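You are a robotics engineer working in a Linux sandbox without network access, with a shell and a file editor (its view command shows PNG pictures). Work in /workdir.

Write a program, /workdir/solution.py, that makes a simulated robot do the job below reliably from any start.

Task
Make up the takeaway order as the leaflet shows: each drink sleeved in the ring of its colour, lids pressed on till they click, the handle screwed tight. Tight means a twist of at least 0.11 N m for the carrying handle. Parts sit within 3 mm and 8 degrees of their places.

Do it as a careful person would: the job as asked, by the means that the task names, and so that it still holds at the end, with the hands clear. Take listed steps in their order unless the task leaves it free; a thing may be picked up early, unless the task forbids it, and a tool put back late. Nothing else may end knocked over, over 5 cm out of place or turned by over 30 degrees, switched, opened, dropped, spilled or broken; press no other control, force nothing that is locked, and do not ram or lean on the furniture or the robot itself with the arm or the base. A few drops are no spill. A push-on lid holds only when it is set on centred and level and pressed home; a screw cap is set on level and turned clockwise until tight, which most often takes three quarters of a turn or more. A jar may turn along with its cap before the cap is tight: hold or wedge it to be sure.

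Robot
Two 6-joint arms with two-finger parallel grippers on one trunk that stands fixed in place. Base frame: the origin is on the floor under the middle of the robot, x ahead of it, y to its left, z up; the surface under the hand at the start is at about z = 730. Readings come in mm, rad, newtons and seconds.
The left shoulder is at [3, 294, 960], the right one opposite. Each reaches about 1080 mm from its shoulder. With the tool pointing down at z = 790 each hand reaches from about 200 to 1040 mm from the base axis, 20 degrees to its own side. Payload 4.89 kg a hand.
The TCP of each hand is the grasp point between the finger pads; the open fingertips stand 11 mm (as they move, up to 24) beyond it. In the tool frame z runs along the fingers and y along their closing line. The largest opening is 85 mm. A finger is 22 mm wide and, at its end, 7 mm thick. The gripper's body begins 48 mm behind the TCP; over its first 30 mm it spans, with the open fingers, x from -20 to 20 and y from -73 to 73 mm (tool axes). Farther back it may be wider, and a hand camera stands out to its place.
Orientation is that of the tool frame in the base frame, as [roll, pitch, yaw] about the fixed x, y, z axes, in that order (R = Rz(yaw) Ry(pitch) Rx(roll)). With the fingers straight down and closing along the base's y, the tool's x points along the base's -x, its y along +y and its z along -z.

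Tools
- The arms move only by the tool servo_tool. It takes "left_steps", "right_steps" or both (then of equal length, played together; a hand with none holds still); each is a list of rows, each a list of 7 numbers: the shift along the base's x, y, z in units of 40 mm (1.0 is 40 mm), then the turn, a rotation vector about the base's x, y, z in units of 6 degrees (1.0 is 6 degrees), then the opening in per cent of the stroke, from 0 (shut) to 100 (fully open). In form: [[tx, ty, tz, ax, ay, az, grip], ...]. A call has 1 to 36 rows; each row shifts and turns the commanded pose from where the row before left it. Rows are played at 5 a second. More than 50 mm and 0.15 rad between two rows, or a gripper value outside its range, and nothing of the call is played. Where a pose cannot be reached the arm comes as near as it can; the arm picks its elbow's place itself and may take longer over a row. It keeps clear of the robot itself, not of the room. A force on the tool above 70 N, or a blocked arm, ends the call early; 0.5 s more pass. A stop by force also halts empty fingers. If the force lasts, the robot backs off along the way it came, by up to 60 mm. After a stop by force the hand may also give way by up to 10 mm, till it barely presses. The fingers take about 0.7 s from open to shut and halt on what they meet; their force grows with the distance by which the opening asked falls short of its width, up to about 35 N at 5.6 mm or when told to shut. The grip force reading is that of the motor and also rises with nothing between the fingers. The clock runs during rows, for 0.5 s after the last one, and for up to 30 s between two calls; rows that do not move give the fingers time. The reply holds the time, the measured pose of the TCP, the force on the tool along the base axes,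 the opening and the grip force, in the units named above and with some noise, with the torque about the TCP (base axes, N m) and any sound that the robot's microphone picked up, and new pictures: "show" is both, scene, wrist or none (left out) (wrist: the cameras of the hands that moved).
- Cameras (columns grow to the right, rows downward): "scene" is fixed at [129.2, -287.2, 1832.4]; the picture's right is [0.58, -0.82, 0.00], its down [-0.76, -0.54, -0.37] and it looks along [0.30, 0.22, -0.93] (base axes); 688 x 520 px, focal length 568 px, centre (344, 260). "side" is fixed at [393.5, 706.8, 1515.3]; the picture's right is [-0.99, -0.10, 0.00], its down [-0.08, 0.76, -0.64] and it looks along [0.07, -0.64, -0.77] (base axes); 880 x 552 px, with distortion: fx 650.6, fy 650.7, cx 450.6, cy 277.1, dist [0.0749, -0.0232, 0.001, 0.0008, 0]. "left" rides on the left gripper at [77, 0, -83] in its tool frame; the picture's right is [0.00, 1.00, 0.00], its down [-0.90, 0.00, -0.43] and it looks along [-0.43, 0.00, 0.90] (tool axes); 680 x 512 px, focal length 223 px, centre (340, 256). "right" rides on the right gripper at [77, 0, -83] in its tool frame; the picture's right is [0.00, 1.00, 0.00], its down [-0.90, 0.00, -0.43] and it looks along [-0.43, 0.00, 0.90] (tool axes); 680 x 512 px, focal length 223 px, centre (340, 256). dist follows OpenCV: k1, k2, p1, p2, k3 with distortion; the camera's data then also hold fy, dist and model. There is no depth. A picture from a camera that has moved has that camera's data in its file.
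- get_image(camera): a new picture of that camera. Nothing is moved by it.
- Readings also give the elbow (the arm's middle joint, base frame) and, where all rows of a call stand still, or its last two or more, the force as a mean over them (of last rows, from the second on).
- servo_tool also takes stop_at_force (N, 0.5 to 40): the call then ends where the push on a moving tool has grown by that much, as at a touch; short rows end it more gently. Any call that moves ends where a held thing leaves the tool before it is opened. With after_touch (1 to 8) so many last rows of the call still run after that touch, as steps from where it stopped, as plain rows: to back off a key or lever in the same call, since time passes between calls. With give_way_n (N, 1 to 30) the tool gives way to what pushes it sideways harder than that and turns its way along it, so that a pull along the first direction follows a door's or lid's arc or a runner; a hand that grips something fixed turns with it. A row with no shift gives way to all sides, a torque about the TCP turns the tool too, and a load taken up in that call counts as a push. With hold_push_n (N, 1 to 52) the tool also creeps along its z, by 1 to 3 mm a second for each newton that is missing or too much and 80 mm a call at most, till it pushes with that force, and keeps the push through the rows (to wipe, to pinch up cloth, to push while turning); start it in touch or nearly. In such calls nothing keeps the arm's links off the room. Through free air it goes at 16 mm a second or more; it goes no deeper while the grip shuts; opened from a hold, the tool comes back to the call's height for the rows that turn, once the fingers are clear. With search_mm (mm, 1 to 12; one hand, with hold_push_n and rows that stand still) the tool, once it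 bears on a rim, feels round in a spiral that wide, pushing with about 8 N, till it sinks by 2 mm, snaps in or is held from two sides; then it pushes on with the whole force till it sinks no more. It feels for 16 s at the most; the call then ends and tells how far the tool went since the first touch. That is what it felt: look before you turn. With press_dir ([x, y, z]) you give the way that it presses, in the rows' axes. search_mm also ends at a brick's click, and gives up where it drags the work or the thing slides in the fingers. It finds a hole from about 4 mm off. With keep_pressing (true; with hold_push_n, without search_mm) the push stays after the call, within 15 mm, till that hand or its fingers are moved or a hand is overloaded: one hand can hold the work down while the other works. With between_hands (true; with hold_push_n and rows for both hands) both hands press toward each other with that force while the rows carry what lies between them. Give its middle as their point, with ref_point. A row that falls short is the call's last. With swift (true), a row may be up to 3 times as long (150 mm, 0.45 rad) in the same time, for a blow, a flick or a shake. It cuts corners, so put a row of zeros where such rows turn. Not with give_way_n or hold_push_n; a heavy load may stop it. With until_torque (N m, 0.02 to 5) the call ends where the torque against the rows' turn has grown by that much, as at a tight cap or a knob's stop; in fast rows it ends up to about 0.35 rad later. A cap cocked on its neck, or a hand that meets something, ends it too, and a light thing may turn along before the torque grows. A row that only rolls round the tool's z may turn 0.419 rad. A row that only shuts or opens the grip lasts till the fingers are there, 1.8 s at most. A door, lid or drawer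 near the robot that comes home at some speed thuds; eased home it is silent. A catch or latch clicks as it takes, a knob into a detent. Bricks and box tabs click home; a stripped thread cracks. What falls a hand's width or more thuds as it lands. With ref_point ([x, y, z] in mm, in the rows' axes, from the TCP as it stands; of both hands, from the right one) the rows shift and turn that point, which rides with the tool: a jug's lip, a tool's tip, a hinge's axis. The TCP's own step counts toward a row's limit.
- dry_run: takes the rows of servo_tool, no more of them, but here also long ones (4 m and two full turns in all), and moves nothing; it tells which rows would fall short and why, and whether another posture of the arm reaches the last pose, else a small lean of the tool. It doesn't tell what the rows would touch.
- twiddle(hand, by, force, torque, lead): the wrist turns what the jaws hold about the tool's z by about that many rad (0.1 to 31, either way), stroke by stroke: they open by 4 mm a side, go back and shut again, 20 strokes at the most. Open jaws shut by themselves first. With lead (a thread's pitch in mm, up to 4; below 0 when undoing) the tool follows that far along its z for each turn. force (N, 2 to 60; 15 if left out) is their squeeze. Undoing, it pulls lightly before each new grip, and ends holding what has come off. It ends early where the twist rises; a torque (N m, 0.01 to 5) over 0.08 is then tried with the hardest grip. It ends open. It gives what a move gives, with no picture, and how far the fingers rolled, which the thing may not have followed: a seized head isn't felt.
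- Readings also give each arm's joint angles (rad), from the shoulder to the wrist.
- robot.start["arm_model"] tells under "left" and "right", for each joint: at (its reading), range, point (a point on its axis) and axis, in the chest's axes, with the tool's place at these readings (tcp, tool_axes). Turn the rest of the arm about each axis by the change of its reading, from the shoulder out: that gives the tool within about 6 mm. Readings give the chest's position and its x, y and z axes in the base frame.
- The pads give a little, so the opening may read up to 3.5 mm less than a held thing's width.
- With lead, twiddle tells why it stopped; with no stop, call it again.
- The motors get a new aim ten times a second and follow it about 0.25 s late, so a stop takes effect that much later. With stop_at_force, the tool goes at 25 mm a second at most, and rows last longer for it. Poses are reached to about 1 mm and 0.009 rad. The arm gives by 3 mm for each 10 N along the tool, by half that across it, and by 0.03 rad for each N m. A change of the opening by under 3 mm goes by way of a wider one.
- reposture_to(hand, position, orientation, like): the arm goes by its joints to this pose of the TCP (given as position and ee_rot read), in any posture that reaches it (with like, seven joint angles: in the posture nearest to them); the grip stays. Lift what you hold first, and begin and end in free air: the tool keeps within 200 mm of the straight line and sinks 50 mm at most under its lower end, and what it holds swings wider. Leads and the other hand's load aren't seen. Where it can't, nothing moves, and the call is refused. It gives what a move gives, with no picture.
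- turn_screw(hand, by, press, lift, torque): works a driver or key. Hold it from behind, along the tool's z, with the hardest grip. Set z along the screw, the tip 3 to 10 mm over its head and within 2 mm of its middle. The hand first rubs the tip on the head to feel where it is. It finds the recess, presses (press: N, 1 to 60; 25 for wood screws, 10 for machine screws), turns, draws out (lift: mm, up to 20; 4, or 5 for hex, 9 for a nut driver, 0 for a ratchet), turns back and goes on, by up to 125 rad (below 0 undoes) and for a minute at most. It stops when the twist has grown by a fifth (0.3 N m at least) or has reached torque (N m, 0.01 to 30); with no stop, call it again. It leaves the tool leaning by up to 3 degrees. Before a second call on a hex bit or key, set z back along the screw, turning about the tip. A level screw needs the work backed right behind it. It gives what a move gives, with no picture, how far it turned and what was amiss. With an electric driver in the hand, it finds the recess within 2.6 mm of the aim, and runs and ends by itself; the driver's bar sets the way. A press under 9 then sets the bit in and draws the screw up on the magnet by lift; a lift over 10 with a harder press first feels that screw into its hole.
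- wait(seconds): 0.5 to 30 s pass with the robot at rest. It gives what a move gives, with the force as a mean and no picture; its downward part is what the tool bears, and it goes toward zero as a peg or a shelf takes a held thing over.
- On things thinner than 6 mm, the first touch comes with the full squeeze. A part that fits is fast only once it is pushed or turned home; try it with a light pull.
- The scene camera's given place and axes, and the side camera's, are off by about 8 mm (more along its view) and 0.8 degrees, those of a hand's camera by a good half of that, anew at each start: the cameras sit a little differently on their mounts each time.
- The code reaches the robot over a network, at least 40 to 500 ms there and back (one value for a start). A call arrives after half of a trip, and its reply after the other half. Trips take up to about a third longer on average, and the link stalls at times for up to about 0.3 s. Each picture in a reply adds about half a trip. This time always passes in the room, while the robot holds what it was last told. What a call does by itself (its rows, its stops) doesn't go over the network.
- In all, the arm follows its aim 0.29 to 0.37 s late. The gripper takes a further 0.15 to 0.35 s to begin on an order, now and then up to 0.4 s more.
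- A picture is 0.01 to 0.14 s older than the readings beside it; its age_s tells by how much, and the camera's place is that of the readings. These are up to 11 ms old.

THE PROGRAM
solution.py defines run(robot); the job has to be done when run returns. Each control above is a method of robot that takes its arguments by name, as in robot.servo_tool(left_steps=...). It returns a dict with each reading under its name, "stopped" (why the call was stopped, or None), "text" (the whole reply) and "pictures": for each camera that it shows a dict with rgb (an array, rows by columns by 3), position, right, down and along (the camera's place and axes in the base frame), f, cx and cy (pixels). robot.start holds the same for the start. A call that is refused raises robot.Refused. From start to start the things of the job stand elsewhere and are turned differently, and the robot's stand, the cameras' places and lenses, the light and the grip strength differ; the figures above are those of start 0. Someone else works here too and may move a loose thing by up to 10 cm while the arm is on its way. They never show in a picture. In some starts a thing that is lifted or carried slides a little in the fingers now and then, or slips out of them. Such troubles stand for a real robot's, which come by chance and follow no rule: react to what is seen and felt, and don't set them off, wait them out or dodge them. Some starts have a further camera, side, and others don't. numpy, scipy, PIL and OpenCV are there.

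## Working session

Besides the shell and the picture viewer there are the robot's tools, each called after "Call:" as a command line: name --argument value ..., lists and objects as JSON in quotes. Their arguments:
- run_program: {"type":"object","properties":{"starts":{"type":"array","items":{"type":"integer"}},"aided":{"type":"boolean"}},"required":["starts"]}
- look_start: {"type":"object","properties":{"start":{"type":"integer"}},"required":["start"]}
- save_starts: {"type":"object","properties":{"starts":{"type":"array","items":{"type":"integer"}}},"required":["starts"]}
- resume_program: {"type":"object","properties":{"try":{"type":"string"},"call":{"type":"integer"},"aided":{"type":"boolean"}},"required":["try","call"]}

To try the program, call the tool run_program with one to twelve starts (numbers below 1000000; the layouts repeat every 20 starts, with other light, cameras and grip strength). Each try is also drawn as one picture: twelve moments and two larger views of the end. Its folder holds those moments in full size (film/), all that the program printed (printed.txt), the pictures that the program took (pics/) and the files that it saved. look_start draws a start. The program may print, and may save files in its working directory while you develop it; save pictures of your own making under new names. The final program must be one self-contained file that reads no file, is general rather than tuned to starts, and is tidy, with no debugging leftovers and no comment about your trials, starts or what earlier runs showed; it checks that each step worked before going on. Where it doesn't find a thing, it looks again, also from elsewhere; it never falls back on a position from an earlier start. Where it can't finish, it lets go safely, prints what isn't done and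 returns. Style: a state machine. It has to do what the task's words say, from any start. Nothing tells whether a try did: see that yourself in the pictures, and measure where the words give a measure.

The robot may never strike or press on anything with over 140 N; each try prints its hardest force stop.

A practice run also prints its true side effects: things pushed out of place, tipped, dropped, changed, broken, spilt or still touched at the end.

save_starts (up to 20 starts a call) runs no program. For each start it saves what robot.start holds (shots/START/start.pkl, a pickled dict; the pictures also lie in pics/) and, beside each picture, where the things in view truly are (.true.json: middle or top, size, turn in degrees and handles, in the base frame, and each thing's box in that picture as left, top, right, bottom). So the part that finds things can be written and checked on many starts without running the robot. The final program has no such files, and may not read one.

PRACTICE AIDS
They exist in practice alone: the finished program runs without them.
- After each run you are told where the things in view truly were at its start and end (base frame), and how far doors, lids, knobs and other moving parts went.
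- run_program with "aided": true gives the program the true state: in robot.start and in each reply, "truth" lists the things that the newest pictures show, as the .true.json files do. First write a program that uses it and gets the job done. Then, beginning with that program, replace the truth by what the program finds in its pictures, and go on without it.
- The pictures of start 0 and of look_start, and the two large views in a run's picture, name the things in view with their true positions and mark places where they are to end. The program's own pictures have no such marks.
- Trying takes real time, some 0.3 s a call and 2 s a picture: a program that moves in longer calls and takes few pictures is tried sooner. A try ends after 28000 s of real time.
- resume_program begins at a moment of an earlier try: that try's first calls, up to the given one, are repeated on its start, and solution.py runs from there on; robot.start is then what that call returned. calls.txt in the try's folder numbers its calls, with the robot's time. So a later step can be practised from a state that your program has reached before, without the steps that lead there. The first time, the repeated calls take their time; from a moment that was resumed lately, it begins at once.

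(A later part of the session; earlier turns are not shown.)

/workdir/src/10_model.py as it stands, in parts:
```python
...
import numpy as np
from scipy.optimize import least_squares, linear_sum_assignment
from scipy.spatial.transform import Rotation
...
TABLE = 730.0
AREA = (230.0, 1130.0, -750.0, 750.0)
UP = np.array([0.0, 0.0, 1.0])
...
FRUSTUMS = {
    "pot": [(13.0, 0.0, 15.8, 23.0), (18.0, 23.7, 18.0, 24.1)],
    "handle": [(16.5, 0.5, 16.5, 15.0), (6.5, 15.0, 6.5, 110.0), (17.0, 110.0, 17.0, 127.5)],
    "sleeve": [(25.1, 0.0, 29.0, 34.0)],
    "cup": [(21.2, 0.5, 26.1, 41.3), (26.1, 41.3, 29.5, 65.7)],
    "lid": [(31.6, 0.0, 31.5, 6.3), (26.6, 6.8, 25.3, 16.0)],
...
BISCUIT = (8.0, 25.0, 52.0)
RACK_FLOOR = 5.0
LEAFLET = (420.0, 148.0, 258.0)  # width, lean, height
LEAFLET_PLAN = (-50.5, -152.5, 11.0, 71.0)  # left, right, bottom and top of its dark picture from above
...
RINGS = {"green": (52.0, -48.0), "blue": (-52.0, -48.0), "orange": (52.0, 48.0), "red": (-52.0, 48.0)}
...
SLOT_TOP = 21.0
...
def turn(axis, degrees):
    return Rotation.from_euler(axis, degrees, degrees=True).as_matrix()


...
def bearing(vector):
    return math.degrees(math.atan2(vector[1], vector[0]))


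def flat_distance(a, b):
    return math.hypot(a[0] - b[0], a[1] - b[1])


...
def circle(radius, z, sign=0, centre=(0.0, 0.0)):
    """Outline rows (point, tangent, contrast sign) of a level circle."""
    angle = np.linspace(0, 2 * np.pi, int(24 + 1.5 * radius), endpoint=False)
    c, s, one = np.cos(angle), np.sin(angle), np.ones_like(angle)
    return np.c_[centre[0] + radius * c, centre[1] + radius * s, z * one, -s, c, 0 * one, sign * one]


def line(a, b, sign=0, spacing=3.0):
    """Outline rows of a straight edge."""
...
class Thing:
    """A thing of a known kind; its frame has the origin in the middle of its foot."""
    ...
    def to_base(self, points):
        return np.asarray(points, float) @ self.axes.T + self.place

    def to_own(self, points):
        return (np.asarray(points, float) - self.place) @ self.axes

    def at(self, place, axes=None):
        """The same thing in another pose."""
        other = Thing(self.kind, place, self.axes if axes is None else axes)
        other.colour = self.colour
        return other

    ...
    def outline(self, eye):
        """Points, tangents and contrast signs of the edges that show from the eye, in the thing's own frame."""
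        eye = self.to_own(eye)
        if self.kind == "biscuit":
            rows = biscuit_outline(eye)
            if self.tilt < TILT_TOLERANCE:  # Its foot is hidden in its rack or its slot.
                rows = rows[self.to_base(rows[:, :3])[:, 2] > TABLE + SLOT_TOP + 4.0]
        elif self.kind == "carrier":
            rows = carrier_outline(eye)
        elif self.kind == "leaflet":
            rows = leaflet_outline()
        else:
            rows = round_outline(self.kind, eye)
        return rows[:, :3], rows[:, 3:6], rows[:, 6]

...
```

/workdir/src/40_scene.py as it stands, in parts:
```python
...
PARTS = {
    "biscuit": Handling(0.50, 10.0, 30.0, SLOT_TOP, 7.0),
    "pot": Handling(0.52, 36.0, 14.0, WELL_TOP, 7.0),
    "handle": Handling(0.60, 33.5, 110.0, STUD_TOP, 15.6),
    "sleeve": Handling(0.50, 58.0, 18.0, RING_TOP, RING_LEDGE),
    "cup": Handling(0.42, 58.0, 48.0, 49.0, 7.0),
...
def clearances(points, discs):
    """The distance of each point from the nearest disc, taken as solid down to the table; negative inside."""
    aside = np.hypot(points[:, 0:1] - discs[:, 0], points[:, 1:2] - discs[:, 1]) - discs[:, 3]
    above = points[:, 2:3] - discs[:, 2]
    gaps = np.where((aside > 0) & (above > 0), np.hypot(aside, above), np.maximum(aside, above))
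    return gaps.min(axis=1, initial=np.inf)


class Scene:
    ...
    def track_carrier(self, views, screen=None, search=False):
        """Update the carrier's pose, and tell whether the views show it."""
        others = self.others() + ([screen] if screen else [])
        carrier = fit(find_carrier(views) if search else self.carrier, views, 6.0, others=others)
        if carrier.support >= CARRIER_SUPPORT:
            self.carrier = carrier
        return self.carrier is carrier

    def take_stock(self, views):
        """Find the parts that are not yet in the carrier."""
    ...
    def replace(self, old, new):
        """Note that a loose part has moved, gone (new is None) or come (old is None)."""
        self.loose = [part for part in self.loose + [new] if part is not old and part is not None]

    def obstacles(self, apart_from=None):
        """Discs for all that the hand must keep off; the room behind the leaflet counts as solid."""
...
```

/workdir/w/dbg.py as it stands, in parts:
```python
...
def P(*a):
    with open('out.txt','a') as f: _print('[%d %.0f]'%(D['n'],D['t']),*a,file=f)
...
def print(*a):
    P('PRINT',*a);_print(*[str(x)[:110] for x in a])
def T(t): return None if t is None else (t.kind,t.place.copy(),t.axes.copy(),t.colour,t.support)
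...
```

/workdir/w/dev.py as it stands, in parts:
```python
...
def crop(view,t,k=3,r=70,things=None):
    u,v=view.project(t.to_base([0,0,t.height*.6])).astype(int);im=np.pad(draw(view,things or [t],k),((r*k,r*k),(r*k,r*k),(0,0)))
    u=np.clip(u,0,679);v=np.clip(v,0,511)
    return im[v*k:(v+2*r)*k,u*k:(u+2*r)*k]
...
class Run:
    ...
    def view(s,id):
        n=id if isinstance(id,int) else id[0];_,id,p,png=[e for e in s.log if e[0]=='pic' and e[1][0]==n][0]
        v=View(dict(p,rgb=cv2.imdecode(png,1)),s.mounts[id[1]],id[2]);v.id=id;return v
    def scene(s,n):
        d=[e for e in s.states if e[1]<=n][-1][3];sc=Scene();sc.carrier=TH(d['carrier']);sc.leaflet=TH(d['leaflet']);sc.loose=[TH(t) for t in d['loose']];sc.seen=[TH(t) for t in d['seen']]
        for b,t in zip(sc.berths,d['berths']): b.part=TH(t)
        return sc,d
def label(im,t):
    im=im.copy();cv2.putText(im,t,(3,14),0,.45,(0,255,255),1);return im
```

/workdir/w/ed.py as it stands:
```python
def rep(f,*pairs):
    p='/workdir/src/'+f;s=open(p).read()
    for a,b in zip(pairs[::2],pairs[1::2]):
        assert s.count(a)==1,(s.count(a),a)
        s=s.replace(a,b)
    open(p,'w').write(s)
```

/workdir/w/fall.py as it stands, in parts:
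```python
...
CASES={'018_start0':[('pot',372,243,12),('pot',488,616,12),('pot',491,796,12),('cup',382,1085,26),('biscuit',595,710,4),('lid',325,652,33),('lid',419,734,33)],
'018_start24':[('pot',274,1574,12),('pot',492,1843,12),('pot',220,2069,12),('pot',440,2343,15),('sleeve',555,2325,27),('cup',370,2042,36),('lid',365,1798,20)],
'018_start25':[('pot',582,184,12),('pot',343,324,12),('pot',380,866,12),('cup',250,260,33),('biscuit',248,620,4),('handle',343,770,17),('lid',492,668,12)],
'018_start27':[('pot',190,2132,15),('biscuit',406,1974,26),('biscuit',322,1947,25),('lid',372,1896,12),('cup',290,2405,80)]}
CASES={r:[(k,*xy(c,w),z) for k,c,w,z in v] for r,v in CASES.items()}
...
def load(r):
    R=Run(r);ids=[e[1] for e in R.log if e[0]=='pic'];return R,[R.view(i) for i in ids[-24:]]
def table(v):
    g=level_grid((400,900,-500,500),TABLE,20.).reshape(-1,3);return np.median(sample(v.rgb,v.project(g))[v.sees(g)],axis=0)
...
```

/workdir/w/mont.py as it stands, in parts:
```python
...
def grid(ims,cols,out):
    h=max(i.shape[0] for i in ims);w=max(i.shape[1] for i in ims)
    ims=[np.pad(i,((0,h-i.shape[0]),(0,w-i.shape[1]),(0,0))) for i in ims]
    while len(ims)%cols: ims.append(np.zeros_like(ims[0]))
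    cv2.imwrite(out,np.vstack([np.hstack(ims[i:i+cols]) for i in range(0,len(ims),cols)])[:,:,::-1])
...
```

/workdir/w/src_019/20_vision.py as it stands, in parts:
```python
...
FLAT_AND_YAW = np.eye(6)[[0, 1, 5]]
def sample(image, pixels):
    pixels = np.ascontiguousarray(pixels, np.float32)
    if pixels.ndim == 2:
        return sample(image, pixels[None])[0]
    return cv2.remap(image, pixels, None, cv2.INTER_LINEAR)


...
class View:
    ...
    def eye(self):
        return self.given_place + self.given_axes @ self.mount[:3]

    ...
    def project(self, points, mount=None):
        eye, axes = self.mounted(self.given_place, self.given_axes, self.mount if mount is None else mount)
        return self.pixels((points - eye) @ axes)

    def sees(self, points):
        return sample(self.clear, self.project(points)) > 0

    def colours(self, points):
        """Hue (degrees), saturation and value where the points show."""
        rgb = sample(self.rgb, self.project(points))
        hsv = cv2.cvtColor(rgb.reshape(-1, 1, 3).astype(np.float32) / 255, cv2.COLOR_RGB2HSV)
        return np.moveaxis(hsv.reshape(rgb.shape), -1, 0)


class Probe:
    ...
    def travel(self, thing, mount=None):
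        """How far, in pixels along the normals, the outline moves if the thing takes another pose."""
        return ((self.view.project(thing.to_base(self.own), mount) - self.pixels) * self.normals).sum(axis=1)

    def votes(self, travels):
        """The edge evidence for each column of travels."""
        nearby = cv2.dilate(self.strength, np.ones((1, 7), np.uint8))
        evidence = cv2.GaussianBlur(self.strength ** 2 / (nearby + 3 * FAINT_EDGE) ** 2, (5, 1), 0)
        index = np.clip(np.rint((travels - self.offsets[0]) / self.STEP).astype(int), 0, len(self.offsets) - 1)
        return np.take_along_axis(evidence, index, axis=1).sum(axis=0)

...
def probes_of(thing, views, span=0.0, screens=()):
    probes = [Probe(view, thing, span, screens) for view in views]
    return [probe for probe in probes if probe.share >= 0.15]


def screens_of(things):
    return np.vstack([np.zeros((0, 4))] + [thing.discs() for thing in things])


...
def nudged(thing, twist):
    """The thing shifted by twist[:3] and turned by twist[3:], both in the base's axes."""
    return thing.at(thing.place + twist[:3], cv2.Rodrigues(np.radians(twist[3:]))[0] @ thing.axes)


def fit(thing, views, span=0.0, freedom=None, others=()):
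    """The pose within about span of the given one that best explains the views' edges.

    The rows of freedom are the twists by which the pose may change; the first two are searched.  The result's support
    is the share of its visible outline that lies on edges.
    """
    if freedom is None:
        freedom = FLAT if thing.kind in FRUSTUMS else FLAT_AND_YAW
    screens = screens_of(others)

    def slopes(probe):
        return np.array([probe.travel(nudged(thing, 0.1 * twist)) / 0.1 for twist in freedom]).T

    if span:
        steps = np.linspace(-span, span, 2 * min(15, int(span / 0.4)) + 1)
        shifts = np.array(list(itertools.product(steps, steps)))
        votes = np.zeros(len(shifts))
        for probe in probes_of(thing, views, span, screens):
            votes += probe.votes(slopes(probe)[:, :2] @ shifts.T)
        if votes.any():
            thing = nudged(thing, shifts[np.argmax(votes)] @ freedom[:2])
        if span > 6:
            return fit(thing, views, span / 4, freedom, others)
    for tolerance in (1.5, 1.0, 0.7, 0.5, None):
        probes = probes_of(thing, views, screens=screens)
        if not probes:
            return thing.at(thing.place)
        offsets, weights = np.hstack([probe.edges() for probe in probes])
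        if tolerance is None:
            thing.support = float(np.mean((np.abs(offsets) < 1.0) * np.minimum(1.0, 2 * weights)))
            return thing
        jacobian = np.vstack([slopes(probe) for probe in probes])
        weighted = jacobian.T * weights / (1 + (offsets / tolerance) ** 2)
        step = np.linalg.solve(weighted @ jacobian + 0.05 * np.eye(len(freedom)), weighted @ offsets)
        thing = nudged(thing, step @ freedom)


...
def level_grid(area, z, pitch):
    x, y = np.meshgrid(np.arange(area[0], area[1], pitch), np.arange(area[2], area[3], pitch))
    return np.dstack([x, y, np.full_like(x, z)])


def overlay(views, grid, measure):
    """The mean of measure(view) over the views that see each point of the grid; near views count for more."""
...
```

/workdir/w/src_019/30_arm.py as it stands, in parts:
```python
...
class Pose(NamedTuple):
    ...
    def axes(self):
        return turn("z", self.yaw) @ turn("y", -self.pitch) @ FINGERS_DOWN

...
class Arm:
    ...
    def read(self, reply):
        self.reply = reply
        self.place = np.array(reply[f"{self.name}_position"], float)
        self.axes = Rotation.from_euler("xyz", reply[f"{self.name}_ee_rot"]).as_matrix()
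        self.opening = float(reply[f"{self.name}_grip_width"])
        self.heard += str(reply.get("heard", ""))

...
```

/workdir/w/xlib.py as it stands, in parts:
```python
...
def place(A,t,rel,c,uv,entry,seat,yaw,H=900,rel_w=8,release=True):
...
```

```bash
cd /workdir/w && cat > t15.py <<'E'
from fall import *
rows={}
def add(k,v,pts,tb):
    pts=pts[v.sees(pts)] if len(pts) else pts
    if len(pts)>5:
        l=np.log((np.median(sample(v.rgb,v.project(pts)),axis=0)+10)/(tb+10));rows.setdefault(k,[]).append((l[0]-l[1],l[2]-l[1],l.mean()))
for d in sorted(glob.glob('../runs/019_*')):
    R=Run(d.split('/')[-1]);e=[e for e in R.states if e[2]=='choose'][0];sc,dd=R.scene(e[1]);V=[R.view(i) for i in dd['views']]
    print(d[-2:],table(V[2]),table(V[3]),end=' ')
    for v in V:
        tb=table(v)
        for t in sc.loose:
            dist=flat_distance(v.eye,t.place);u=(v.eye-t.place)*[1,1,0]/dist
            def side(r,z): p=circle(r,z)[:,:3];return t.place+p[p@u>.6*r]
            if dist<200:
                if t.kind in('pot','lid','handle'): add(t.kind+'top',v,t.to_base(circle(9,t.height)[:,:3]),tb)
            elif dist<380:
                if t.kind=='cup': add(t.colour,v,side(28,55),tb);add('grey',v,side(24,22),tb)
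                if t.kind=='sleeve': add('sleeve',v,side(27,20),tb)
                if t.kind=='pot': add('potside',v,side(14,8),tb)
        if flat_distance(v.eye,sc.carrier.place)<250:
            for c,s in RINGS.items(): add('ring'+c,v,sc.carrier.to_base(circle(30,25,0,s)[:,:3]),tb)
            add('plate',v,sc.carrier.to_base(circle(8,6,0,(100,0))[:,:3]),tb)
print()
for k,a in rows.items(): print(k,len(a),np.percentile(a,[10,50,90],axis=0).T.round(2).tolist())
E
python3 t15.py
```

```text
82 [141. 125. 101.] [143. 130. 103.] 84 [154. 127.  90.] [159. 133.  96.] 85 [176. 167. 135.] [189.  158.5 120. ] 86 [180. 143. 100.] [179. 147. 101.] 87 [130. 107.  77.] [138. 111.  77.] 88 [186.  163.5 134. ] [220. 188. 150.] 92 [155. 133.  99.] [160. 128.  91.] 93 [204. 175. 139.] [150. 125.  97.] 94 [173. 143. 101.] [170. 142. 102.] 95 [174. 142.  99.] [196. 159. 110.] 96 [196. 155. 108.] [191. 154. 110.] 97 [148. 126.  96.] [156. 126.  94.] 
orange 30 [[0.16, 0.28, 0.35], [-0.74, -0.21, -0.1], [-0.43, -0.23, -0.07]]
grey 139 [[-0.1, -0.08, -0.06], [0.04, 0.08, 0.1], [-0.82, -0.63, -0.48]]
sleeve 117 [[0.11, 0.14, 0.16], [-0.15, -0.11, -0.08], [-0.78, -0.59, -0.43]]
lidtop 92 [[-0.2, -0.16, -0.14], [0.21, 0.25, 0.29], [0.37, 0.51, 0.58]]
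pottop 89 [[-0.17, -0.13, -0.11], [0.13, 0.16, 0.2], [0.34, 0.43, 0.52]]
blue 33 [[-0.43, -0.34, -0.26], [0.45, 0.53, 0.6], [-0.5, -0.33, -0.15]]
potside 103 [[-0.04, -0.02, 0.01], [-0.06, -0.02, 0.01], [-0.63, -0.39, -0.24]]
red 30 [[0.26, 0.38, 0.71], [0.08, 0.13, 0.16], [-0.77, -0.43, -0.25]]
green 41 [[-0.66, -0.34, -0.27], [-0.19, -0.02, 0.05], [-0.77, -0.36, -0.18]]
ringgreen 36 [[-0.67, -0.62, -0.46], [-0.1, -0.05, 0.03], [-0.4, -0.22, -0.0]]
ringblue 35 [[-0.58, -0.49, -0.34], [0.55, 0.65, 0.7], [-0.34, -0.19, 0.09]]
ringorange 46 [[0.14, 0.22, 0.27], [-0.39, -0.28, -0.14], [-0.14, -0.0, 0.13]]
ringred 46 [[0.33, 0.53, 0.66], [0.19, 0.22, 0.25], [-0.5, -0.33, -0.04]]
plate 40 [[-0.18, -0.16, -0.15], [0.27, 0.28, 0.29], [-0.91, -0.69, -0.43]]
handletop 16 [[0.08, 0.1, 0.12], [-0.09, -0.07, -0.04], [-0.33, -0.25, -0.06]]
```

```bash
cd /workdir/w && python3 - <<'E'
from ed import rep
rep('20_vision.py',
'''    def votes(self, travels):
        """The edge evidence for each column of travels."""
''','''    def slopes(self, thing, twists):
        """The travel for a unit of each twist, in columns."""
        return np.array([self.travel(nudged(thing, 0.1 * twist)) / 0.1 for twist in twists]).T

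    def votes(self, travels):
        """The edge evidence for each column of travels."""
''',
'''def fit(thing, views, span=0.0, freedom=None, others=()):''',
'''def sweep(thing, views, twists, span, count, screens=()):
    """Of a grid of shifts along the twists, the one with most edge evidence; its support is the mean evidence."""
    probes = probes_of(thing, views, span, screens)
    shifts = np.array(list(itertools.product(np.linspace(-span, span, count), repeat=len(twists))))
    votes = sum(probe.votes(probe.slopes(thing, twists) @ shifts.T) for probe in probes)
    if not np.any(votes):
        return thing.at(thing.place)
    thing = nudged(thing, shifts[np.argmax(votes)] @ twists)
    thing.support = votes.max() / sum(len(probe.own) for probe in probes)
    return thing


def fit(thing, views, span=0.0, freedom=None, others=()):''',
'''
    def slopes(probe):
        return np.array([probe.travel(nudged(thing, 0.1 * twist)) / 0.1 for twist in freedom]).T

    if span:
        steps = np.linspace(-span, span, 2 * min(15, int(span / 0.4)) + 1)
        shifts = np.array(list(itertools.product(steps, steps)))
        votes = np.zeros(len(shifts))
        for probe in probes_of(thing, views, span, screens):
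            votes += probe.votes(slopes(probe)[:, :2] @ shifts.T)
        if votes.any():
            thing = nudged(thing, shifts[np.argmax(votes)] @ freedom[:2])
''','''    if span:
        thing = sweep(thing, views, freedom[:2], span, 2 * min(15, int(span / 0.4)) + 1, screens)
''',
'np.vstack([slopes(probe) for probe in probes])','np.vstack([probe.slopes(thing, freedom) for probe in probes])')
E
cat > ../src/25_fallen.py <<'E'
# ---------------------------------------------------------------------------------------------------------------------
# Seeing a part that has fallen, and may lie in any pose
# ---------------------------------------------------------------------------------------------------------------------

# Colours as against the table's, in logarithms: red to green, blue to green, brightness; then their spread.
TINTS = {
    "biscuit": [(0.40, 0.16, -0.6, 0.12)],
    "pot": [(-0.11, 0.10, 0.3, 0.05)],
    "handle": [(0.10, -0.07, -0.3, 0.04)],
    "sleeve": [(0.12, -0.09, -0.4, 0.05)],
    "cup": [(-0.11, 0.12, -0.4, 0.05), (0.45, 0.15, -0.4, 0.15), (-0.45, -0.03, -0.3, 0.15),
            (-0.40, 0.55, -0.3, 0.12), (0.28, -0.30, -0.1, 0.12)],
    "lid": [(-0.17, 0.26, 0.45, 0.05)],
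}


def tinted(view, kind):
    """How well each pixel shows the colours of a kind of part."""
    spots = level_grid((400.0, 900.0, -500.0, 500.0), TABLE, 20.0)
    shades = np.log(cv2.GaussianBlur(view.rgb.astype(np.float32), (0, 0), 1.0) + 10.0)
    shades -= np.median(sample(shades, view.project(spots))[view.sees(spots)], axis=0)
    tints = shades @ np.array([[1, -1, 0], [0, -1, 1], [1 / 3] * 3], np.float32).T
    misfits = [((tints - tint[:3]) ** 2 @ [1.0, 1.0, 0.04]) / tint[3] ** 2 for tint in TINTS[kind]]
    return np.exp(-0.5 * np.min(misfits, axis=0)).astype(np.float32)


def leads_for(kind, views):
    """Points in the room at which the views agree on a kind's colours, the likeliest first."""
    pitch = 4.0
    images = {view: tinted(view, kind) for view in views}
    grids = np.array([level_grid(AREA, TABLE + z, pitch) for z in np.arange(8.0, 130.0, 12.0)])
    score = np.array([overlay(views, grid, lambda view: sample(images[view], view.project(grid))) for grid in grids])
    blur = 0.6 * Thing(kind, UP).radius / pitch
    score = ndimage.gaussian_filter(score ** 3, (0.0, blur, blur))
    peaks = (score >= ndimage.maximum_filter(score, (7, 9, 9))) & (score > 0.002)
    return grids[peaks][np.argsort(-score[peaks])]


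def attitudes(kind):
    """Axes spread evenly over all the ways in which a part can lie."""
    step = 9.0 if kind == "handle" else 18.0
    for tilt in np.arange(0.0, 181.0, step):
        for yaw in np.linspace(0.0, 360.0, 1 + int(360.0 / step * math.sin(math.radians(tilt))), endpoint=False):
            for spin in np.arange(0.0, 180.0, 30.0) if kind == "biscuit" else [0.0]:
                yield turn("z", yaw) @ turn("y", tilt) @ turn("z", spin)


def fallen_at(kind, lead, views, others):
    """The pose of a part near a lead that best explains the views' edges and colours."""
    images = [tinted(view, kind) for view in views]

    def weighed(part):
        core = part.to_base(anchor * UP) + 0.6 * (part.surface - part.middle) * (0.2 if kind == "handle" else 1.0)
        part.tint = np.mean([sample(image, view.project(core)) for view, image in zip(views, images)])
        part.support *= min(1.0, 3 * part.tint) ** 0.5
        return part

    anchor = PARTS[kind].tip + 9.0 if kind == "handle" else Thing(kind, UP).height / 2
    guesses = [Thing(kind, lead - 8.0 * UP - anchor * axes[:, 2], axes) for axes in attitudes(kind)]
    guesses = [weighed(sweep(guess, views, np.eye(6)[:3], 14.0, 11, screens_of(others)))
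               for guess in guesses if guess.bottom > TABLE - 20.0]
    guesses.sort(key=lambda guess: -guess.support)
    fits = [fit(fit(guess, views, 0.0, np.eye(6), others), views, 2.0, np.eye(6), others) for guess in guesses[:15]]
    return max(map(weighed, fits), key=lambda part: part.support)


E
sed -i 's/^from scipy.optimize/from scipy import ndimage\nfrom scipy.optimize/' ../src/10_model.py
cat > t16.py <<'E'
from fall import *
out={}
for r,cs in CASES.items():
    R,V=load(r);V=V[:12];sc,_=R.scene(60)
    sc.track_carrier(V)
    for b in sc.berths: b.part=None
    sc.take_stock(V)
    print(r,' '.join('%s%s%.2f'%(t.kind[:3],t.place[:2].astype(int),t.support) for t in sc.loose if t.support<.62 or any(flat_distance(t.place,c[1:])<15 for c in cs)))
    for kind in PARTS:
        cc=[c for c in cs if c[0]==kind]
        if not cc: continue
        t0=time.time();L=leads_for(kind,V);n=len(L)
        L=L[clearances(L,sc.obstacles())>-7];L=np.array([l for l in L if all(flat_distance(l,t.place)>8 for t in sc.loose)])
        for c in cc:
            d=np.hypot(*(L[:,:2]-c[1:3]).T);i=np.argmax(d<(70 if kind=='handle' else 25))
            print('  ',kind,np.round(c[1:]),'rank',i,'of',len(L),n,'d',L[i]-[*c[1:3],TABLE+c[3]],'%.1fs'%(time.time()-t0));out[r,c]=L[i]
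pickle.dump(out,open('leads.pkl','wb'))
E
python3 t16.py
```

```text
018_start0 
   biscuit [371. -71.   4.] rank 0 of 24 30 d [3.3  0.74 4.  ] 0.9s
   pot [606. 422.  12.] rank 1 of 58 62 d [-0.18 -0.4   8.  ] 0.9s
   pot [484.  29.  12.] rank 2 of 58 62 d [-1.69  1.48  8.  ] 0.9s
   pot [ 481. -162.   12.] rank 0 of 58 62 d [ 1.48 -0.45  8.  ] 0.9s
   cup [ 596. -467.   26.] rank 3 of 70 76 d [ 6.38 12.72  6.  ] 1.1s
   lid [656.  -9.  33.] rank 6 of 30 32 d [-1.81 -4.51 -1.  ] 0.9s
   lid [557. -96.  33.] rank 1 of 30 32 d [-2.55 -1.92 -1.  ] 0.9s
018_start24 cup[ 708 -357]0.62 sle[ 733 -295]0.60
   pot [710. 377.  12.] rank 5 of 54 56 d [0.33 1.01 8.  ] 0.9s
   pot [479.  93.  12.] rank 8 of 54 56 d [-1.46  1.06  8.  ] 0.9s
   pot [ 767. -146.   12.] rank 4 of 54 56 d [ 3.31 -0.29  8.  ] 0.9s
   pot [ 534. -435.   15.] rank 2 of 54 56 d [-0.37  1.04  5.  ] 0.9s
   sleeve [ 413. -416.   27.] rank 0 of 11 12 d [ -2.94  -1.96 -19.  ] 0.9s
   cup [ 608. -117.   36.] rank 3 of 78 86 d [-2.29 11.2  20.  ] 1.0s
   lid [614. 140.  20.] rank 4 of 31 35 d [ 0.43 -2.46 12.  ] 0.9s
018_start25 lid[480 -24]0.66
   biscuit [737.  24.   4.] rank 0 of 23 29 d [0.88 1.7  4.  ] 1.0s
   pot [384. 485.  12.] rank 3 of 73 75 d [-2.43  1.3   8.  ] 1.0s
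   pot [637. 337.  12.] rank 10 of 73 75 d [1.2  1.13 8.  ] 1.0s
   pot [ 598. -235.   12.] rank 1 of 73 75 d [ 0.27 -2.53  8.  ] 1.0s
   handle [ 637. -134.   17.] rank 3 of 26 28 d [  9.2  -59.91  15.  ] 1.0s
   cup [735. 404.  33.] rank 7 of 77 85 d [ -5.01  -2.45 -25.  ] 1.0s
   lid [479. -26.  12.] rank 0 of 54 60 d [ 646.54 -159.61  116.  ] 0.9s
018_start27 cup[ 715 -510]0.61 bis[569 -50]0.56 lid[607  35]0.62
   biscuit [570. -45.  26.] rank 0 of 7 9 d [79.72 27.39  6.  ] 0.9s
   biscuit [659. -17.  25.] rank 0 of 7 9 d [-8.98 -1.12  7.  ] 0.9s
   pot [ 798. -212.   15.] rank 0 of 62 65 d [-4.37 -1.76  5.  ] 0.9s
   cup [ 693. -501.   80.] rank 0 of 67 75 d [-170.77 -249.49   48.  ] 1.0s
   lid [606.  37.  12.] rank 0 of 34 39 d [ 427.82 -178.97   92.  ] 0.9s
019_start96 
   biscuit [517  -9  31] rank 0 of 12 15 d [ 1. -1.  1.] 0.8s
```

```bash
cd /workdir/w && cat > t17.py <<'E'
from fall import *
cv2.setNumThreads(1)
L=pickle.load(open('leads.pkl','rb'))
def one(r):
    R,V=load(r);ims=[]
    for c in CASES[r]:
        l=L[r,c]
        if flat_distance(l,c[1:])>70: l=np.array([c[1],c[2],TABLE+c[3]+8])
        near=sorted(V,key=lambda v:flat_distance(v.eye+100*v.given_axes[:,2],l))[:4];t0=time.time()
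        p=fallen_at(c[0],l,near,[])
        print(r,c[0],p.middle-TABLE*UP,'tilt %.0f bottom %.1f sup %.2f tint %.2f %.0fs'%(p.tilt,p.bottom-TABLE,p.support,p.tint,time.time()-t0),flush=True)
        ims.append(label(crop(near[0],p,3,32),'%s %.0f %.2f'%(c[0],p.tilt,p.support)))
    return ims
import multiprocessing as mp
with mp.Pool(2) as P: ims=sum(P.map(one,list(CASES),1),[])
mont.grid(ims,7,'a.png')
E
OMP_NUM_THREADS=1 OPENBLAS_NUM_THREADS=1 timeout 570 python3 t17.py
```

```text
018_start24 pot [709.04 377.77  12.14] tilt 176 bottom -1.1 sup 0.70 tint 0.52 2s
018_start0 pot [606.34 421.47  11.97] tilt 179 bottom -0.3 sup 0.88 tint 0.63 3s
018_start24 pot [480.98  91.87  12.03] tilt 173 bottom -2.1 sup 0.75 tint 0.46 2s
018_start0 pot [483.78  26.31  12.01] tilt 175 bottom -1.6 sup 0.87 tint 0.51 2s
018_start24 pot [ 765.97 -145.45   11.01] tilt 178 bottom -1.7 sup 0.77 tint 0.55 2s
018_start0 pot [ 481.94 -162.26   12.14] tilt 177 bottom -0.7 sup 0.81 tint 0.72 2s
018_start24 pot [ 538.66 -434.59    4.51] tilt 113 bottom -16.7 sup 0.54 tint 0.60 2s
018_start24 sleeve [ 410.18 -416.28   14.46] tilt 178 bottom -3.6 sup 0.37 tint 0.65 0s
018_start0 cup [ 597.62 -463.4    25.61] tilt 89 bottom -3.2 sup 0.64 tint 0.52 3s
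018_start24 cup [ 605.43 -116.3    40.1 ] tilt 87 bottom 12.3 sup 0.65 tint 0.51 3s
018_start0 biscuit [366.18 -72.55   8.36] tilt 90 bottom -0.8 sup 0.81 tint 0.35 3s
018_start24 lid [615.58 138.72  13.06] tilt 178 bottom 4.4 sup 0.96 tint 0.85 2s
018_start0 lid [656.45 -11.25  17.66] tilt 170 bottom 5.6 sup 0.84 tint 0.68 2s
018_start25 pot [384.4  484.34  11.26] tilt 178 bottom -1.3 sup 0.84 tint 0.43 2s
018_start0 lid [557.27 -98.11  22.98] tilt 175 bottom 12.8 sup 0.94 tint 0.81 2s
018_start25 pot [636.91 335.99  12.57] tilt 179 bottom 0.1 sup 0.82 tint 0.29 2s
018_start27 pot [ 796.38 -211.69   13.07] tilt 81 bottom -2.9 sup 0.76 tint 0.69 2s
018_start25 pot [ 597.1  -233.98   12.03] tilt 173 bottom -2.1 sup 0.67 tint 0.39 2s
018_start27 biscuit [570.12 -50.66  26.73] tilt 179 bottom 0.6 sup 0.68 tint 0.19 8s
019_start96 biscuit [516.72  -9.05  31.83] tilt 64 bottom 9.0 sup 0.82 tint 0.31 8s
018_start27 biscuit [658.33 -20.6   23.01] tilt 87 bottom 9.1 sup 0.80 tint 0.43 7s
018_start27 lid [607.89  35.16   3.22] tilt 172 bottom -8.2 sup 0.92 tint 0.75 2s
018_start27 cup [ 701.77 -499.5    88.45] tilt 50 bottom 51.5 sup 0.69 tint 0.21 3smultiprocessing.pool.RemoteTraceback: 
"""
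Traceback (most recent call last):
  File "/workdir/w/t17.py", line 10, in one
    p=fallen_at(c[0],l,near,[])
  File "/workdir/src/25_fallen.py", line 64, in fallen_at
    return max(map(weighed, fits), key=lambda part: part.support)
ValueError: max() iterable argument is empty
"""

The above exception was the direct cause of the following exception:

Traceback (most recent call last):
  File "/workdir/w/t17.py", line 15, in <module>
    with mp.Pool(2) as P: ims=sum(P.map(one,list(CASES),1),[])
                                  ~~~~~^^^^^^^^^^^^^^^^^^^
ValueError: max() iterable argument is empty
```

View /workdir/w/a.png

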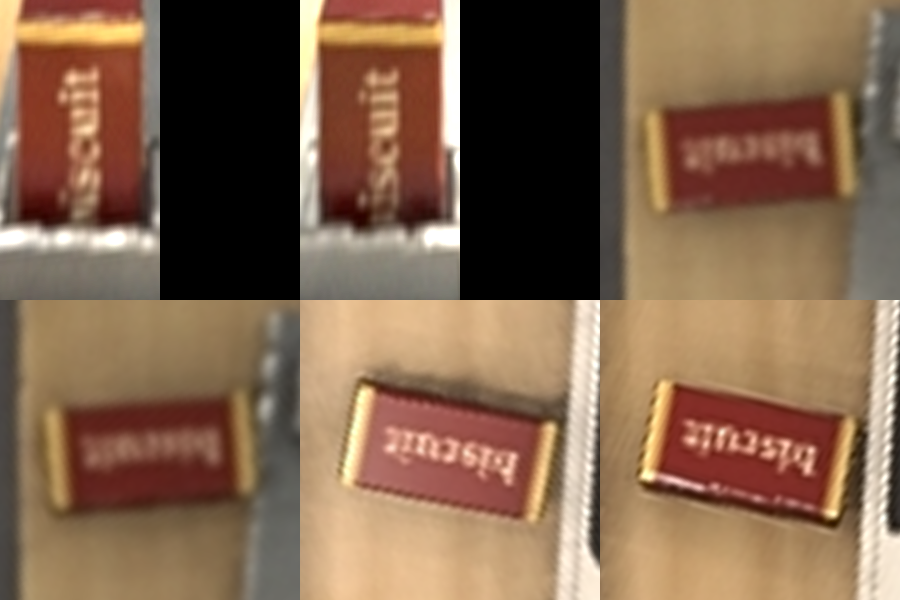

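```bash
cd /workdir/w && python3 - <<'E'
from ed import rep
s=open('/workdir/src/25_fallen.py').read()
s=s[:s.index('def fallen_at')]+'''def fallen_at(kind, lead, views, others):
    """The pose of a part near a lead that best explains the views; its support is marked down for wrong colours."""
    images, screens = [tinted(view, kind) for view in views], screens_of(others)

    def merit(part):
        """Edges that are there count for a pose, and missing ones against it."""
        size = sum(len(part.outline(view.eye)[0]) for view in views)
        return (part.support - 0.02 * max(0.0, TABLE - 2.0 - part.bottom) - 0.25) * math.sqrt(size)

    def checked(part):
        core = heart(part) + part.radius * np.array(list(itertools.product((-0.45, 0.0, 0.45), repeat=3)))
        part.tint = np.mean([sample(image, view.project(core)) for view, image in zip(views, images)])
        part.support *= math.sqrt(min(1.0, 4 * part.tint))
        return part

    guesses = []
    for axes in attitudes(kind):
        guess = Thing(kind, lead - 6.0 * UP - heart(Thing(kind, np.zeros(3), axes)), axes)
        if guess.bottom > TABLE - 40.0:
            guess = guess.at(guess.place + max(0.0, TABLE + 8.0 - guess.bottom) * UP)
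            guesses.append(checked(sweep(guess, views, np.eye(6)[:3], 14.0, 13, screens)))
    guesses.sort(key=lambda guess: -guess.support)
    fits = [fit(fit(guess, views, 0.0, np.eye(6), others), views, 2.0, np.eye(6), others) for guess in guesses[:20]]
    return max(map(checked, fits), key=merit)


'''
s=s.replace('def leads_for','''def heart(part):
    """The middle of what bears a part's colours; of the handle, that is the knob."""
    return part.to_base((part.height - 9.0) * UP) if part.kind == "handle" else part.middle


def leads_for''')
open('/workdir/src/25_fallen.py','w').write(s)
rep('10_model.py','''                rows = rows[self.to_base(rows[:, :3])[:, 2] > TABLE + SLOT_TOP + 4.0]
''','''                rows = rows[self.to_base(rows[:, :3])[:, 2] > TABLE + SLOT_TOP + 4.0]
            elif abs(eye[0]) > 0.5 * np.linalg.norm(eye):
                face = math.copysign(BISCUIT[0] / 2, eye[0])
                rows = np.vstack([rows] + [line((face, -11, z), (face, 11, z), spacing=1.0) for z in BISCUIT_BANDS])
''','RACK_FLOOR = 5.0\n','BISCUIT_BANDS = (4.8, 47.2)\nRACK_FLOOR = 5.0\n')
E
OMP_NUM_THREADS=1 OPENBLAS_NUM_THREADS=1 timeout 570 python3 t17.py | sort
```

```text
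018_start0 biscuit [371.33 -71.19   4.99] tilt 91 bottom -0.6 sup 0.89 tint 0.39 12s
018_start0 cup [ 595.56 -467.88   24.6 ] tilt 78 bottom -2.8 sup 0.65 tint 0.47 4s
018_start0 lid [556.9  -97.2   33.49] tilt 6 bottom 22.2 sup 0.77 tint 0.81 3s
018_start0 lid [656.71 -13.83  31.85] tilt 1 bottom 23.4 sup 0.78 tint 0.72 3s
018_start0 pot [ 481.95 -162.27   12.18] tilt 177 bottom -0.7 sup 0.81 tint 0.76 3s
018_start0 pot [483.69  26.4   11.93] tilt 176 bottom -1.5 sup 0.87 tint 0.56 3s
018_start0 pot [606.35 421.46  11.98] tilt 179 bottom -0.3 sup 0.88 tint 0.66 3s
018_start24 cup [ 605.85 -117.03   40.66] tilt 86 bottom 13.8 sup 0.68 tint 0.51 4s
018_start24 lid [615.83 138.84  22.47] tilt 2 bottom 13.3 sup 0.75 tint 0.84 3s
018_start24 pot [ 538.35 -433.95   21.17] tilt 162 bottom 4.2 sup 0.51 tint 0.60 3s
018_start24 pot [ 765.94 -145.47   11.04] tilt 178 bottom -1.8 sup 0.77 tint 0.57 3s
018_start24 pot [480.08  92.05  12.1 ] tilt 175 bottom -1.3 sup 0.74 tint 0.49 3s
018_start24 pot [709.6  377.71  11.66] tilt 179 bottom -0.8 sup 0.69 tint 0.55 3s
018_start24 sleeve [ 410.31 -418.51   27.33] tilt 83 bottom 0.3 sup 0.80 tint 0.60 2s
018_start25 biscuit [736.89  22.96   8.26] tilt 90 bottom -1.3 sup 0.88 tint 0.44 12s
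018_start25 cup [734.13 404.77  30.68] tilt 179 bottom -2.9 sup 0.66 tint 0.14 4s
018_start25 handle [ 637.02 -135.78   17.12] tilt 90 bottom 0.1 sup 0.76 tint 0.36 9s
018_start25 lid [480.12 -27.21  13.07] tilt 9 bottom 0.2 sup 0.89 tint 0.75 3s
018_start25 pot [ 596.14 -235.03   12.45] tilt 180 bottom 0.3 sup 0.64 tint 0.42 3s
018_start25 pot [383.05 484.85  11.64] tilt 172 bottom -2.9 sup 0.83 tint 0.44 3s
018_start25 pot [637.09 335.84  12.59] tilt 179 bottom 0.1 sup 0.89 tint 0.33 3s
018_start27 biscuit [570.12 -50.66  26.74] tilt 179 bottom 0.6 sup 0.81 tint 0.20 12s
018_start27 biscuit [656.62 -23.1   23.82] tilt 92 bottom 9.9 sup 0.79 tint 0.34 11s
018_start27 cup [ 701.78 -499.39   89.6 ] tilt 50 bottom 52.6 sup 0.83 tint 0.23 4s
018_start27 lid [606.67  35.59  12.61] tilt 7 bottom 0.6 sup 0.84 tint 0.72 3s
018_start27 pot [ 796.95 -212.09   13.18] tilt 79 bottom -2.2 sup 0.75 tint 0.68 3s
019_start96 biscuit [516.94  -8.93  31.67] tilt 64 bottom 8.7 sup 0.88 tint 0.33 13s
```

View /workdir/w/a.png

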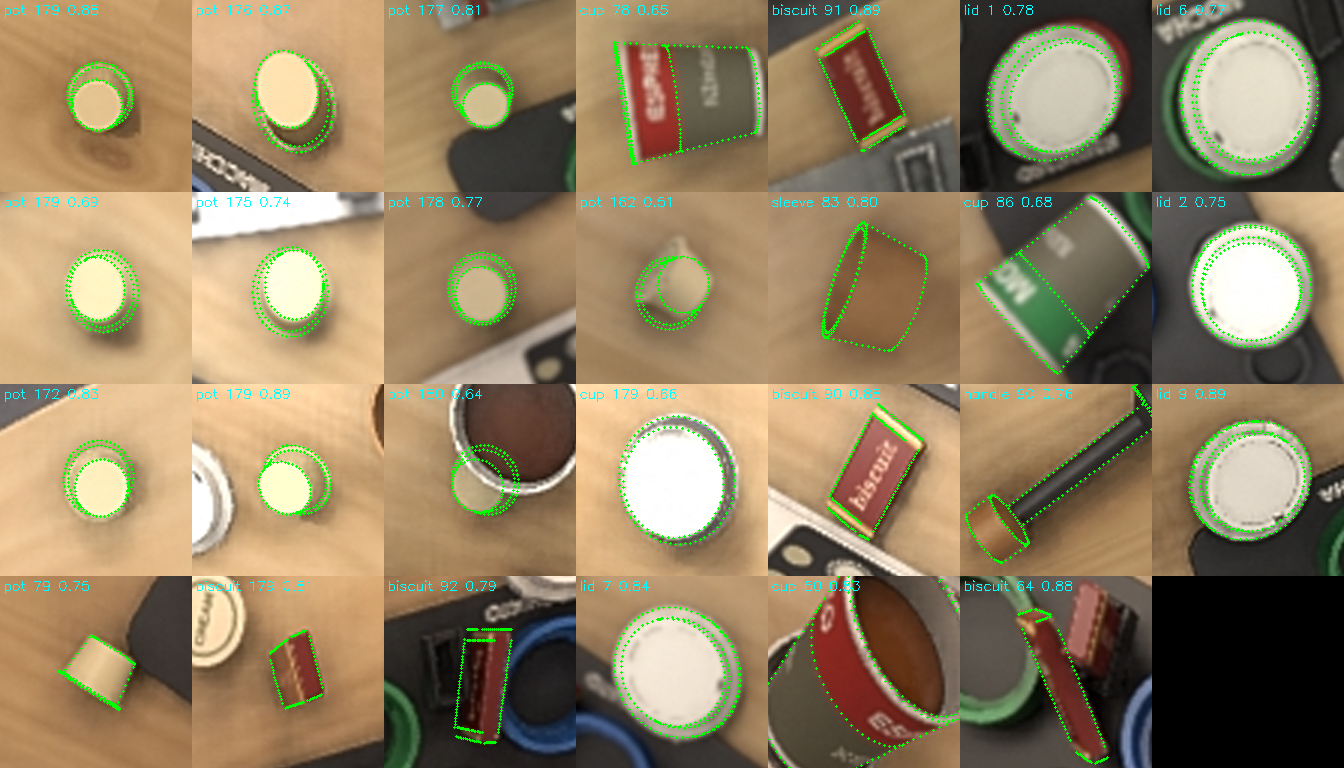

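```bash
cd /workdir/w && python3 - <<'E'
s=open('/workdir/src/25_fallen.py').read()
s=s[:s.index('def attitudes')]+'''def attitudes(kind, at_rest):
    """Axes spread evenly over the ways in which a part can rest on the table, or else over all ways."""
    step = 9.0 if kind == "handle" else 18.0
    if kind == "biscuit":
        taper, spins = 0.0, np.arange(0.0, 180.0, 90.0 if at_rest else 30.0)
    else:
        (r0, z0, *_), (*_, r1, z1) = FRUSTUMS[kind][0], FRUSTUMS[kind][-1]
        taper, spins = bearing((z1 - z0, r1 - r0)), [0.0]
    for tilt in (0.0, 90.0 - taper, 180.0) if at_rest else np.arange(0.0, 91.0 if kind == "biscuit" else 181.0, step):
        yaws = np.linspace(0.0, 360.0, 1 + int(360.0 / step * math.sin(math.radians(tilt))), endpoint=False)
        for yaw, spin in itertools.product(yaws, spins if len(yaws) > 1 or len(spins) == 1 else range(0, 180, 20)):
            yield turn("z", yaw) @ turn("y", tilt) @ turn("z", spin)


def right_way_up(biscuit, views):
    """The biscuit with its ends told apart: its print reads upward, and has its tall letters first and last."""
    z, y = np.mgrid[10.0:42.1:0.5, -7.0:7.1:0.5]
    outer = abs(z - BISCUIT[2] / 2) > 8.0
    evidence = 0.02 * biscuit.axes[2, 2]
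    for view in views:
        eye = biscuit.to_own(view.eye)
        face = np.dstack([np.full_like(y, BISCUIT[0] / 2), y, z]) * [np.sign(eye[0]), np.sign(eye[0]), 1.0]
        green = sample(view.tones, view.project(biscuit.to_base(face)))[..., 1]
        ink = np.maximum(green - np.median(green), 1e-6)
        lean = np.average(y, weights=ink * ~outer) - np.average(y, weights=ink * outer)
        evidence += lean * (250.0 * eye[0] / (eye @ eye)) ** 2
        DBG.append((round(lean,2),round((250.0 * eye[0] / (eye @ eye)) ** 2,2)))
    if evidence < 0:
        biscuit.place, biscuit.axes = biscuit.to_base(BISCUIT[2] * UP), biscuit.axes @ turn("x", 180.0)
    return biscuit


def fallen_at(kind, lead, views, others):
    """The pose of a part near a lead that best explains the views; its support is marked down for wrong colours."""
    images, screens = [tinted(view, kind) for view in views], screens_of(others)

    def checked(part):
        core = heart(part) + part.radius * np.array(list(itertools.product((-0.45, 0.0, 0.45), repeat=3)))
        tint = np.mean([sample(image, view.project(core)) for view, image in zip(views, images)])
        part.support *= math.sqrt(min(1.0, 5 * tint))
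        return part

    rated = []
    for at_rest, freedom, handicap in ((True, FLAT_AND_YAW, 0.0), (False, np.eye(6), 0.08)):
        guesses = []
        for axes in attitudes(kind, at_rest):
            guess = Thing(kind, lead - 6.0 * UP - heart(Thing(kind, np.zeros(3), axes)), axes)
            sunk = TABLE - guess.bottom
            if at_rest or sunk < 40.0:
                guess.place[2] += sunk if at_rest else max(0.0, sunk + 12.0)
                guesses.append(checked(sweep(guess, views, freedom[:3], 14.0, 13, screens)))
        for guess in sorted(guesses, key=lambda thing: -thing.support)[:12]:
            part = checked(fit(fit(guess, views, 0.0, freedom, others), views, 2.0, freedom, others))
            size = sum(len(part.outline(view.eye)[0]) for view in views)
            if part.bottom > TABLE - 4.0:
                rated.append(((part.support - handicap - 0.2) * math.sqrt(size), part))
    part = max(rated, key=lambda entry: entry[0])[1]
    return right_way_up(part, views) if kind == "biscuit" else part


'''
open('/workdir/src/25_fallen.py','w').write(s)
s=open('t17.py').read().replace("tint %.2f","%s").replace("p.tint","[tuple(map(float,d)) for d in dev.DBG]").replace("t0=time.time()","t0=time.time();dev.DBG=[]").replace("from fall","import dev\nfrom fall")
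open('t17.py','w').write(s)
E
OMP_NUM_THREADS=1 OPENBLAS_NUM_THREADS=1 timeout 570 python3 t17.py | sort
```

```text
018_start0 biscuit [371.34 -71.19   4.  ] tilt 90 bottom 0.0 sup 0.87 [(0.54, 0.41), (0.66, 0.35), (0.2, 0.27), (0.61, 0.29)] 9s
018_start0 cup [ 596.46 -465.62   25.12] tilt 83 bottom 0.0 sup 0.75 [] 5s
018_start0 lid [557.26 -98.05  23.06] tilt 175 bottom 13.0 sup 0.94 [] 4s
018_start0 lid [656.71 -13.83  31.85] tilt 1 bottom 23.4 sup 0.78 [] 4s
018_start0 pot [ 481.99 -162.     12.05] tilt 180 bottom 0.0 sup 0.81 [] 4s
018_start0 pot [483.46  27.21  12.05] tilt 180 bottom 0.0 sup 0.83 [] 4s
018_start0 pot [606.39 421.5   12.05] tilt 180 bottom 0.0 sup 0.89 [] 4s
018_start24 cup [ 605.85 -117.03   40.66] tilt 86 bottom 13.8 sup 0.68 [] 5s
018_start24 lid [615.59 138.72  13.1 ] tilt 178 bottom 4.4 sup 0.96 [] 4s
018_start24 pot [ 535.42 -434.41   15.26] tilt 78 bottom 0.0 sup 0.51 [] 4s
018_start24 pot [ 765.91 -145.49   12.05] tilt 180 bottom 0.0 sup 0.75 [] 4s
018_start24 pot [479.99  92.58  12.05] tilt 180 bottom 0.0 sup 0.69 [] 4s
018_start24 pot [709.67 377.67  12.05] tilt 180 bottom 0.0 sup 0.69 [] 4s
018_start24 sleeve [ 410.32 -418.38   26.87] tilt 83 bottom 0.0 sup 0.80 [] 3s
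018_start25 biscuit [737.42  23.81   4.  ] tilt 90 bottom 0.0 sup 0.84 [(0.53, 0.38), (0.23, 0.32), (0.64, 0.33), (0.35, 0.21)] 8s
018_start25 cup [733.76 405.19  32.85] tilt 180 bottom 0.0 sup 0.69 [] 4s
018_start25 handle [ 636.99 -135.8    16.82] tilt 90 bottom 0.0 sup 0.76 [] 10s
018_start25 lid [480.09 -27.23  13.27] tilt 9 bottom 0.5 sup 0.89 [] 4s
018_start25 pot [ 596.16 -235.01   12.05] tilt 180 bottom 0.0 sup 0.64 [] 4s
018_start25 pot [384.63 484.23  12.05] tilt 180 bottom 0.0 sup 0.82 [] 3s
018_start25 pot [637.12 335.99  12.05] tilt 180 bottom 0.0 sup 0.87 [] 4s
018_start27 biscuit [570.12 -50.61  26.  ] tilt 0 bottom 0.0 sup 0.90 [(-0.71, 0.03), (-0.26, 0.07), (-0.14, 0.09), (-2.77, 0.02)] 8s
018_start27 biscuit [656.62 -23.1   23.82] tilt 88 bottom 9.9 sup 0.79 [(-2.54, 0.15), (-1.2, 0.19), (2.72, 0.0), (-3.1, 0.0)] 8s
018_start27 cup [ 701.78 -499.39   89.6 ] tilt 50 bottom 52.6 sup 0.86 [] 5s
018_start27 lid [606.67  35.6   12.61] tilt 7 bottom 0.6 sup 0.84 [] 4s
018_start27 pot [ 796.49 -211.9    15.26] tilt 78 bottom 0.0 sup 0.72 [] 4s
019_start96 biscuit [516.97  -8.79  31.5 ] tilt 63 bottom 8.4 sup 0.90 [(-0.82, 0.02), (0.64, 0.16), (-0.31, 0.04), (0.64, 0.2)] 9s
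```

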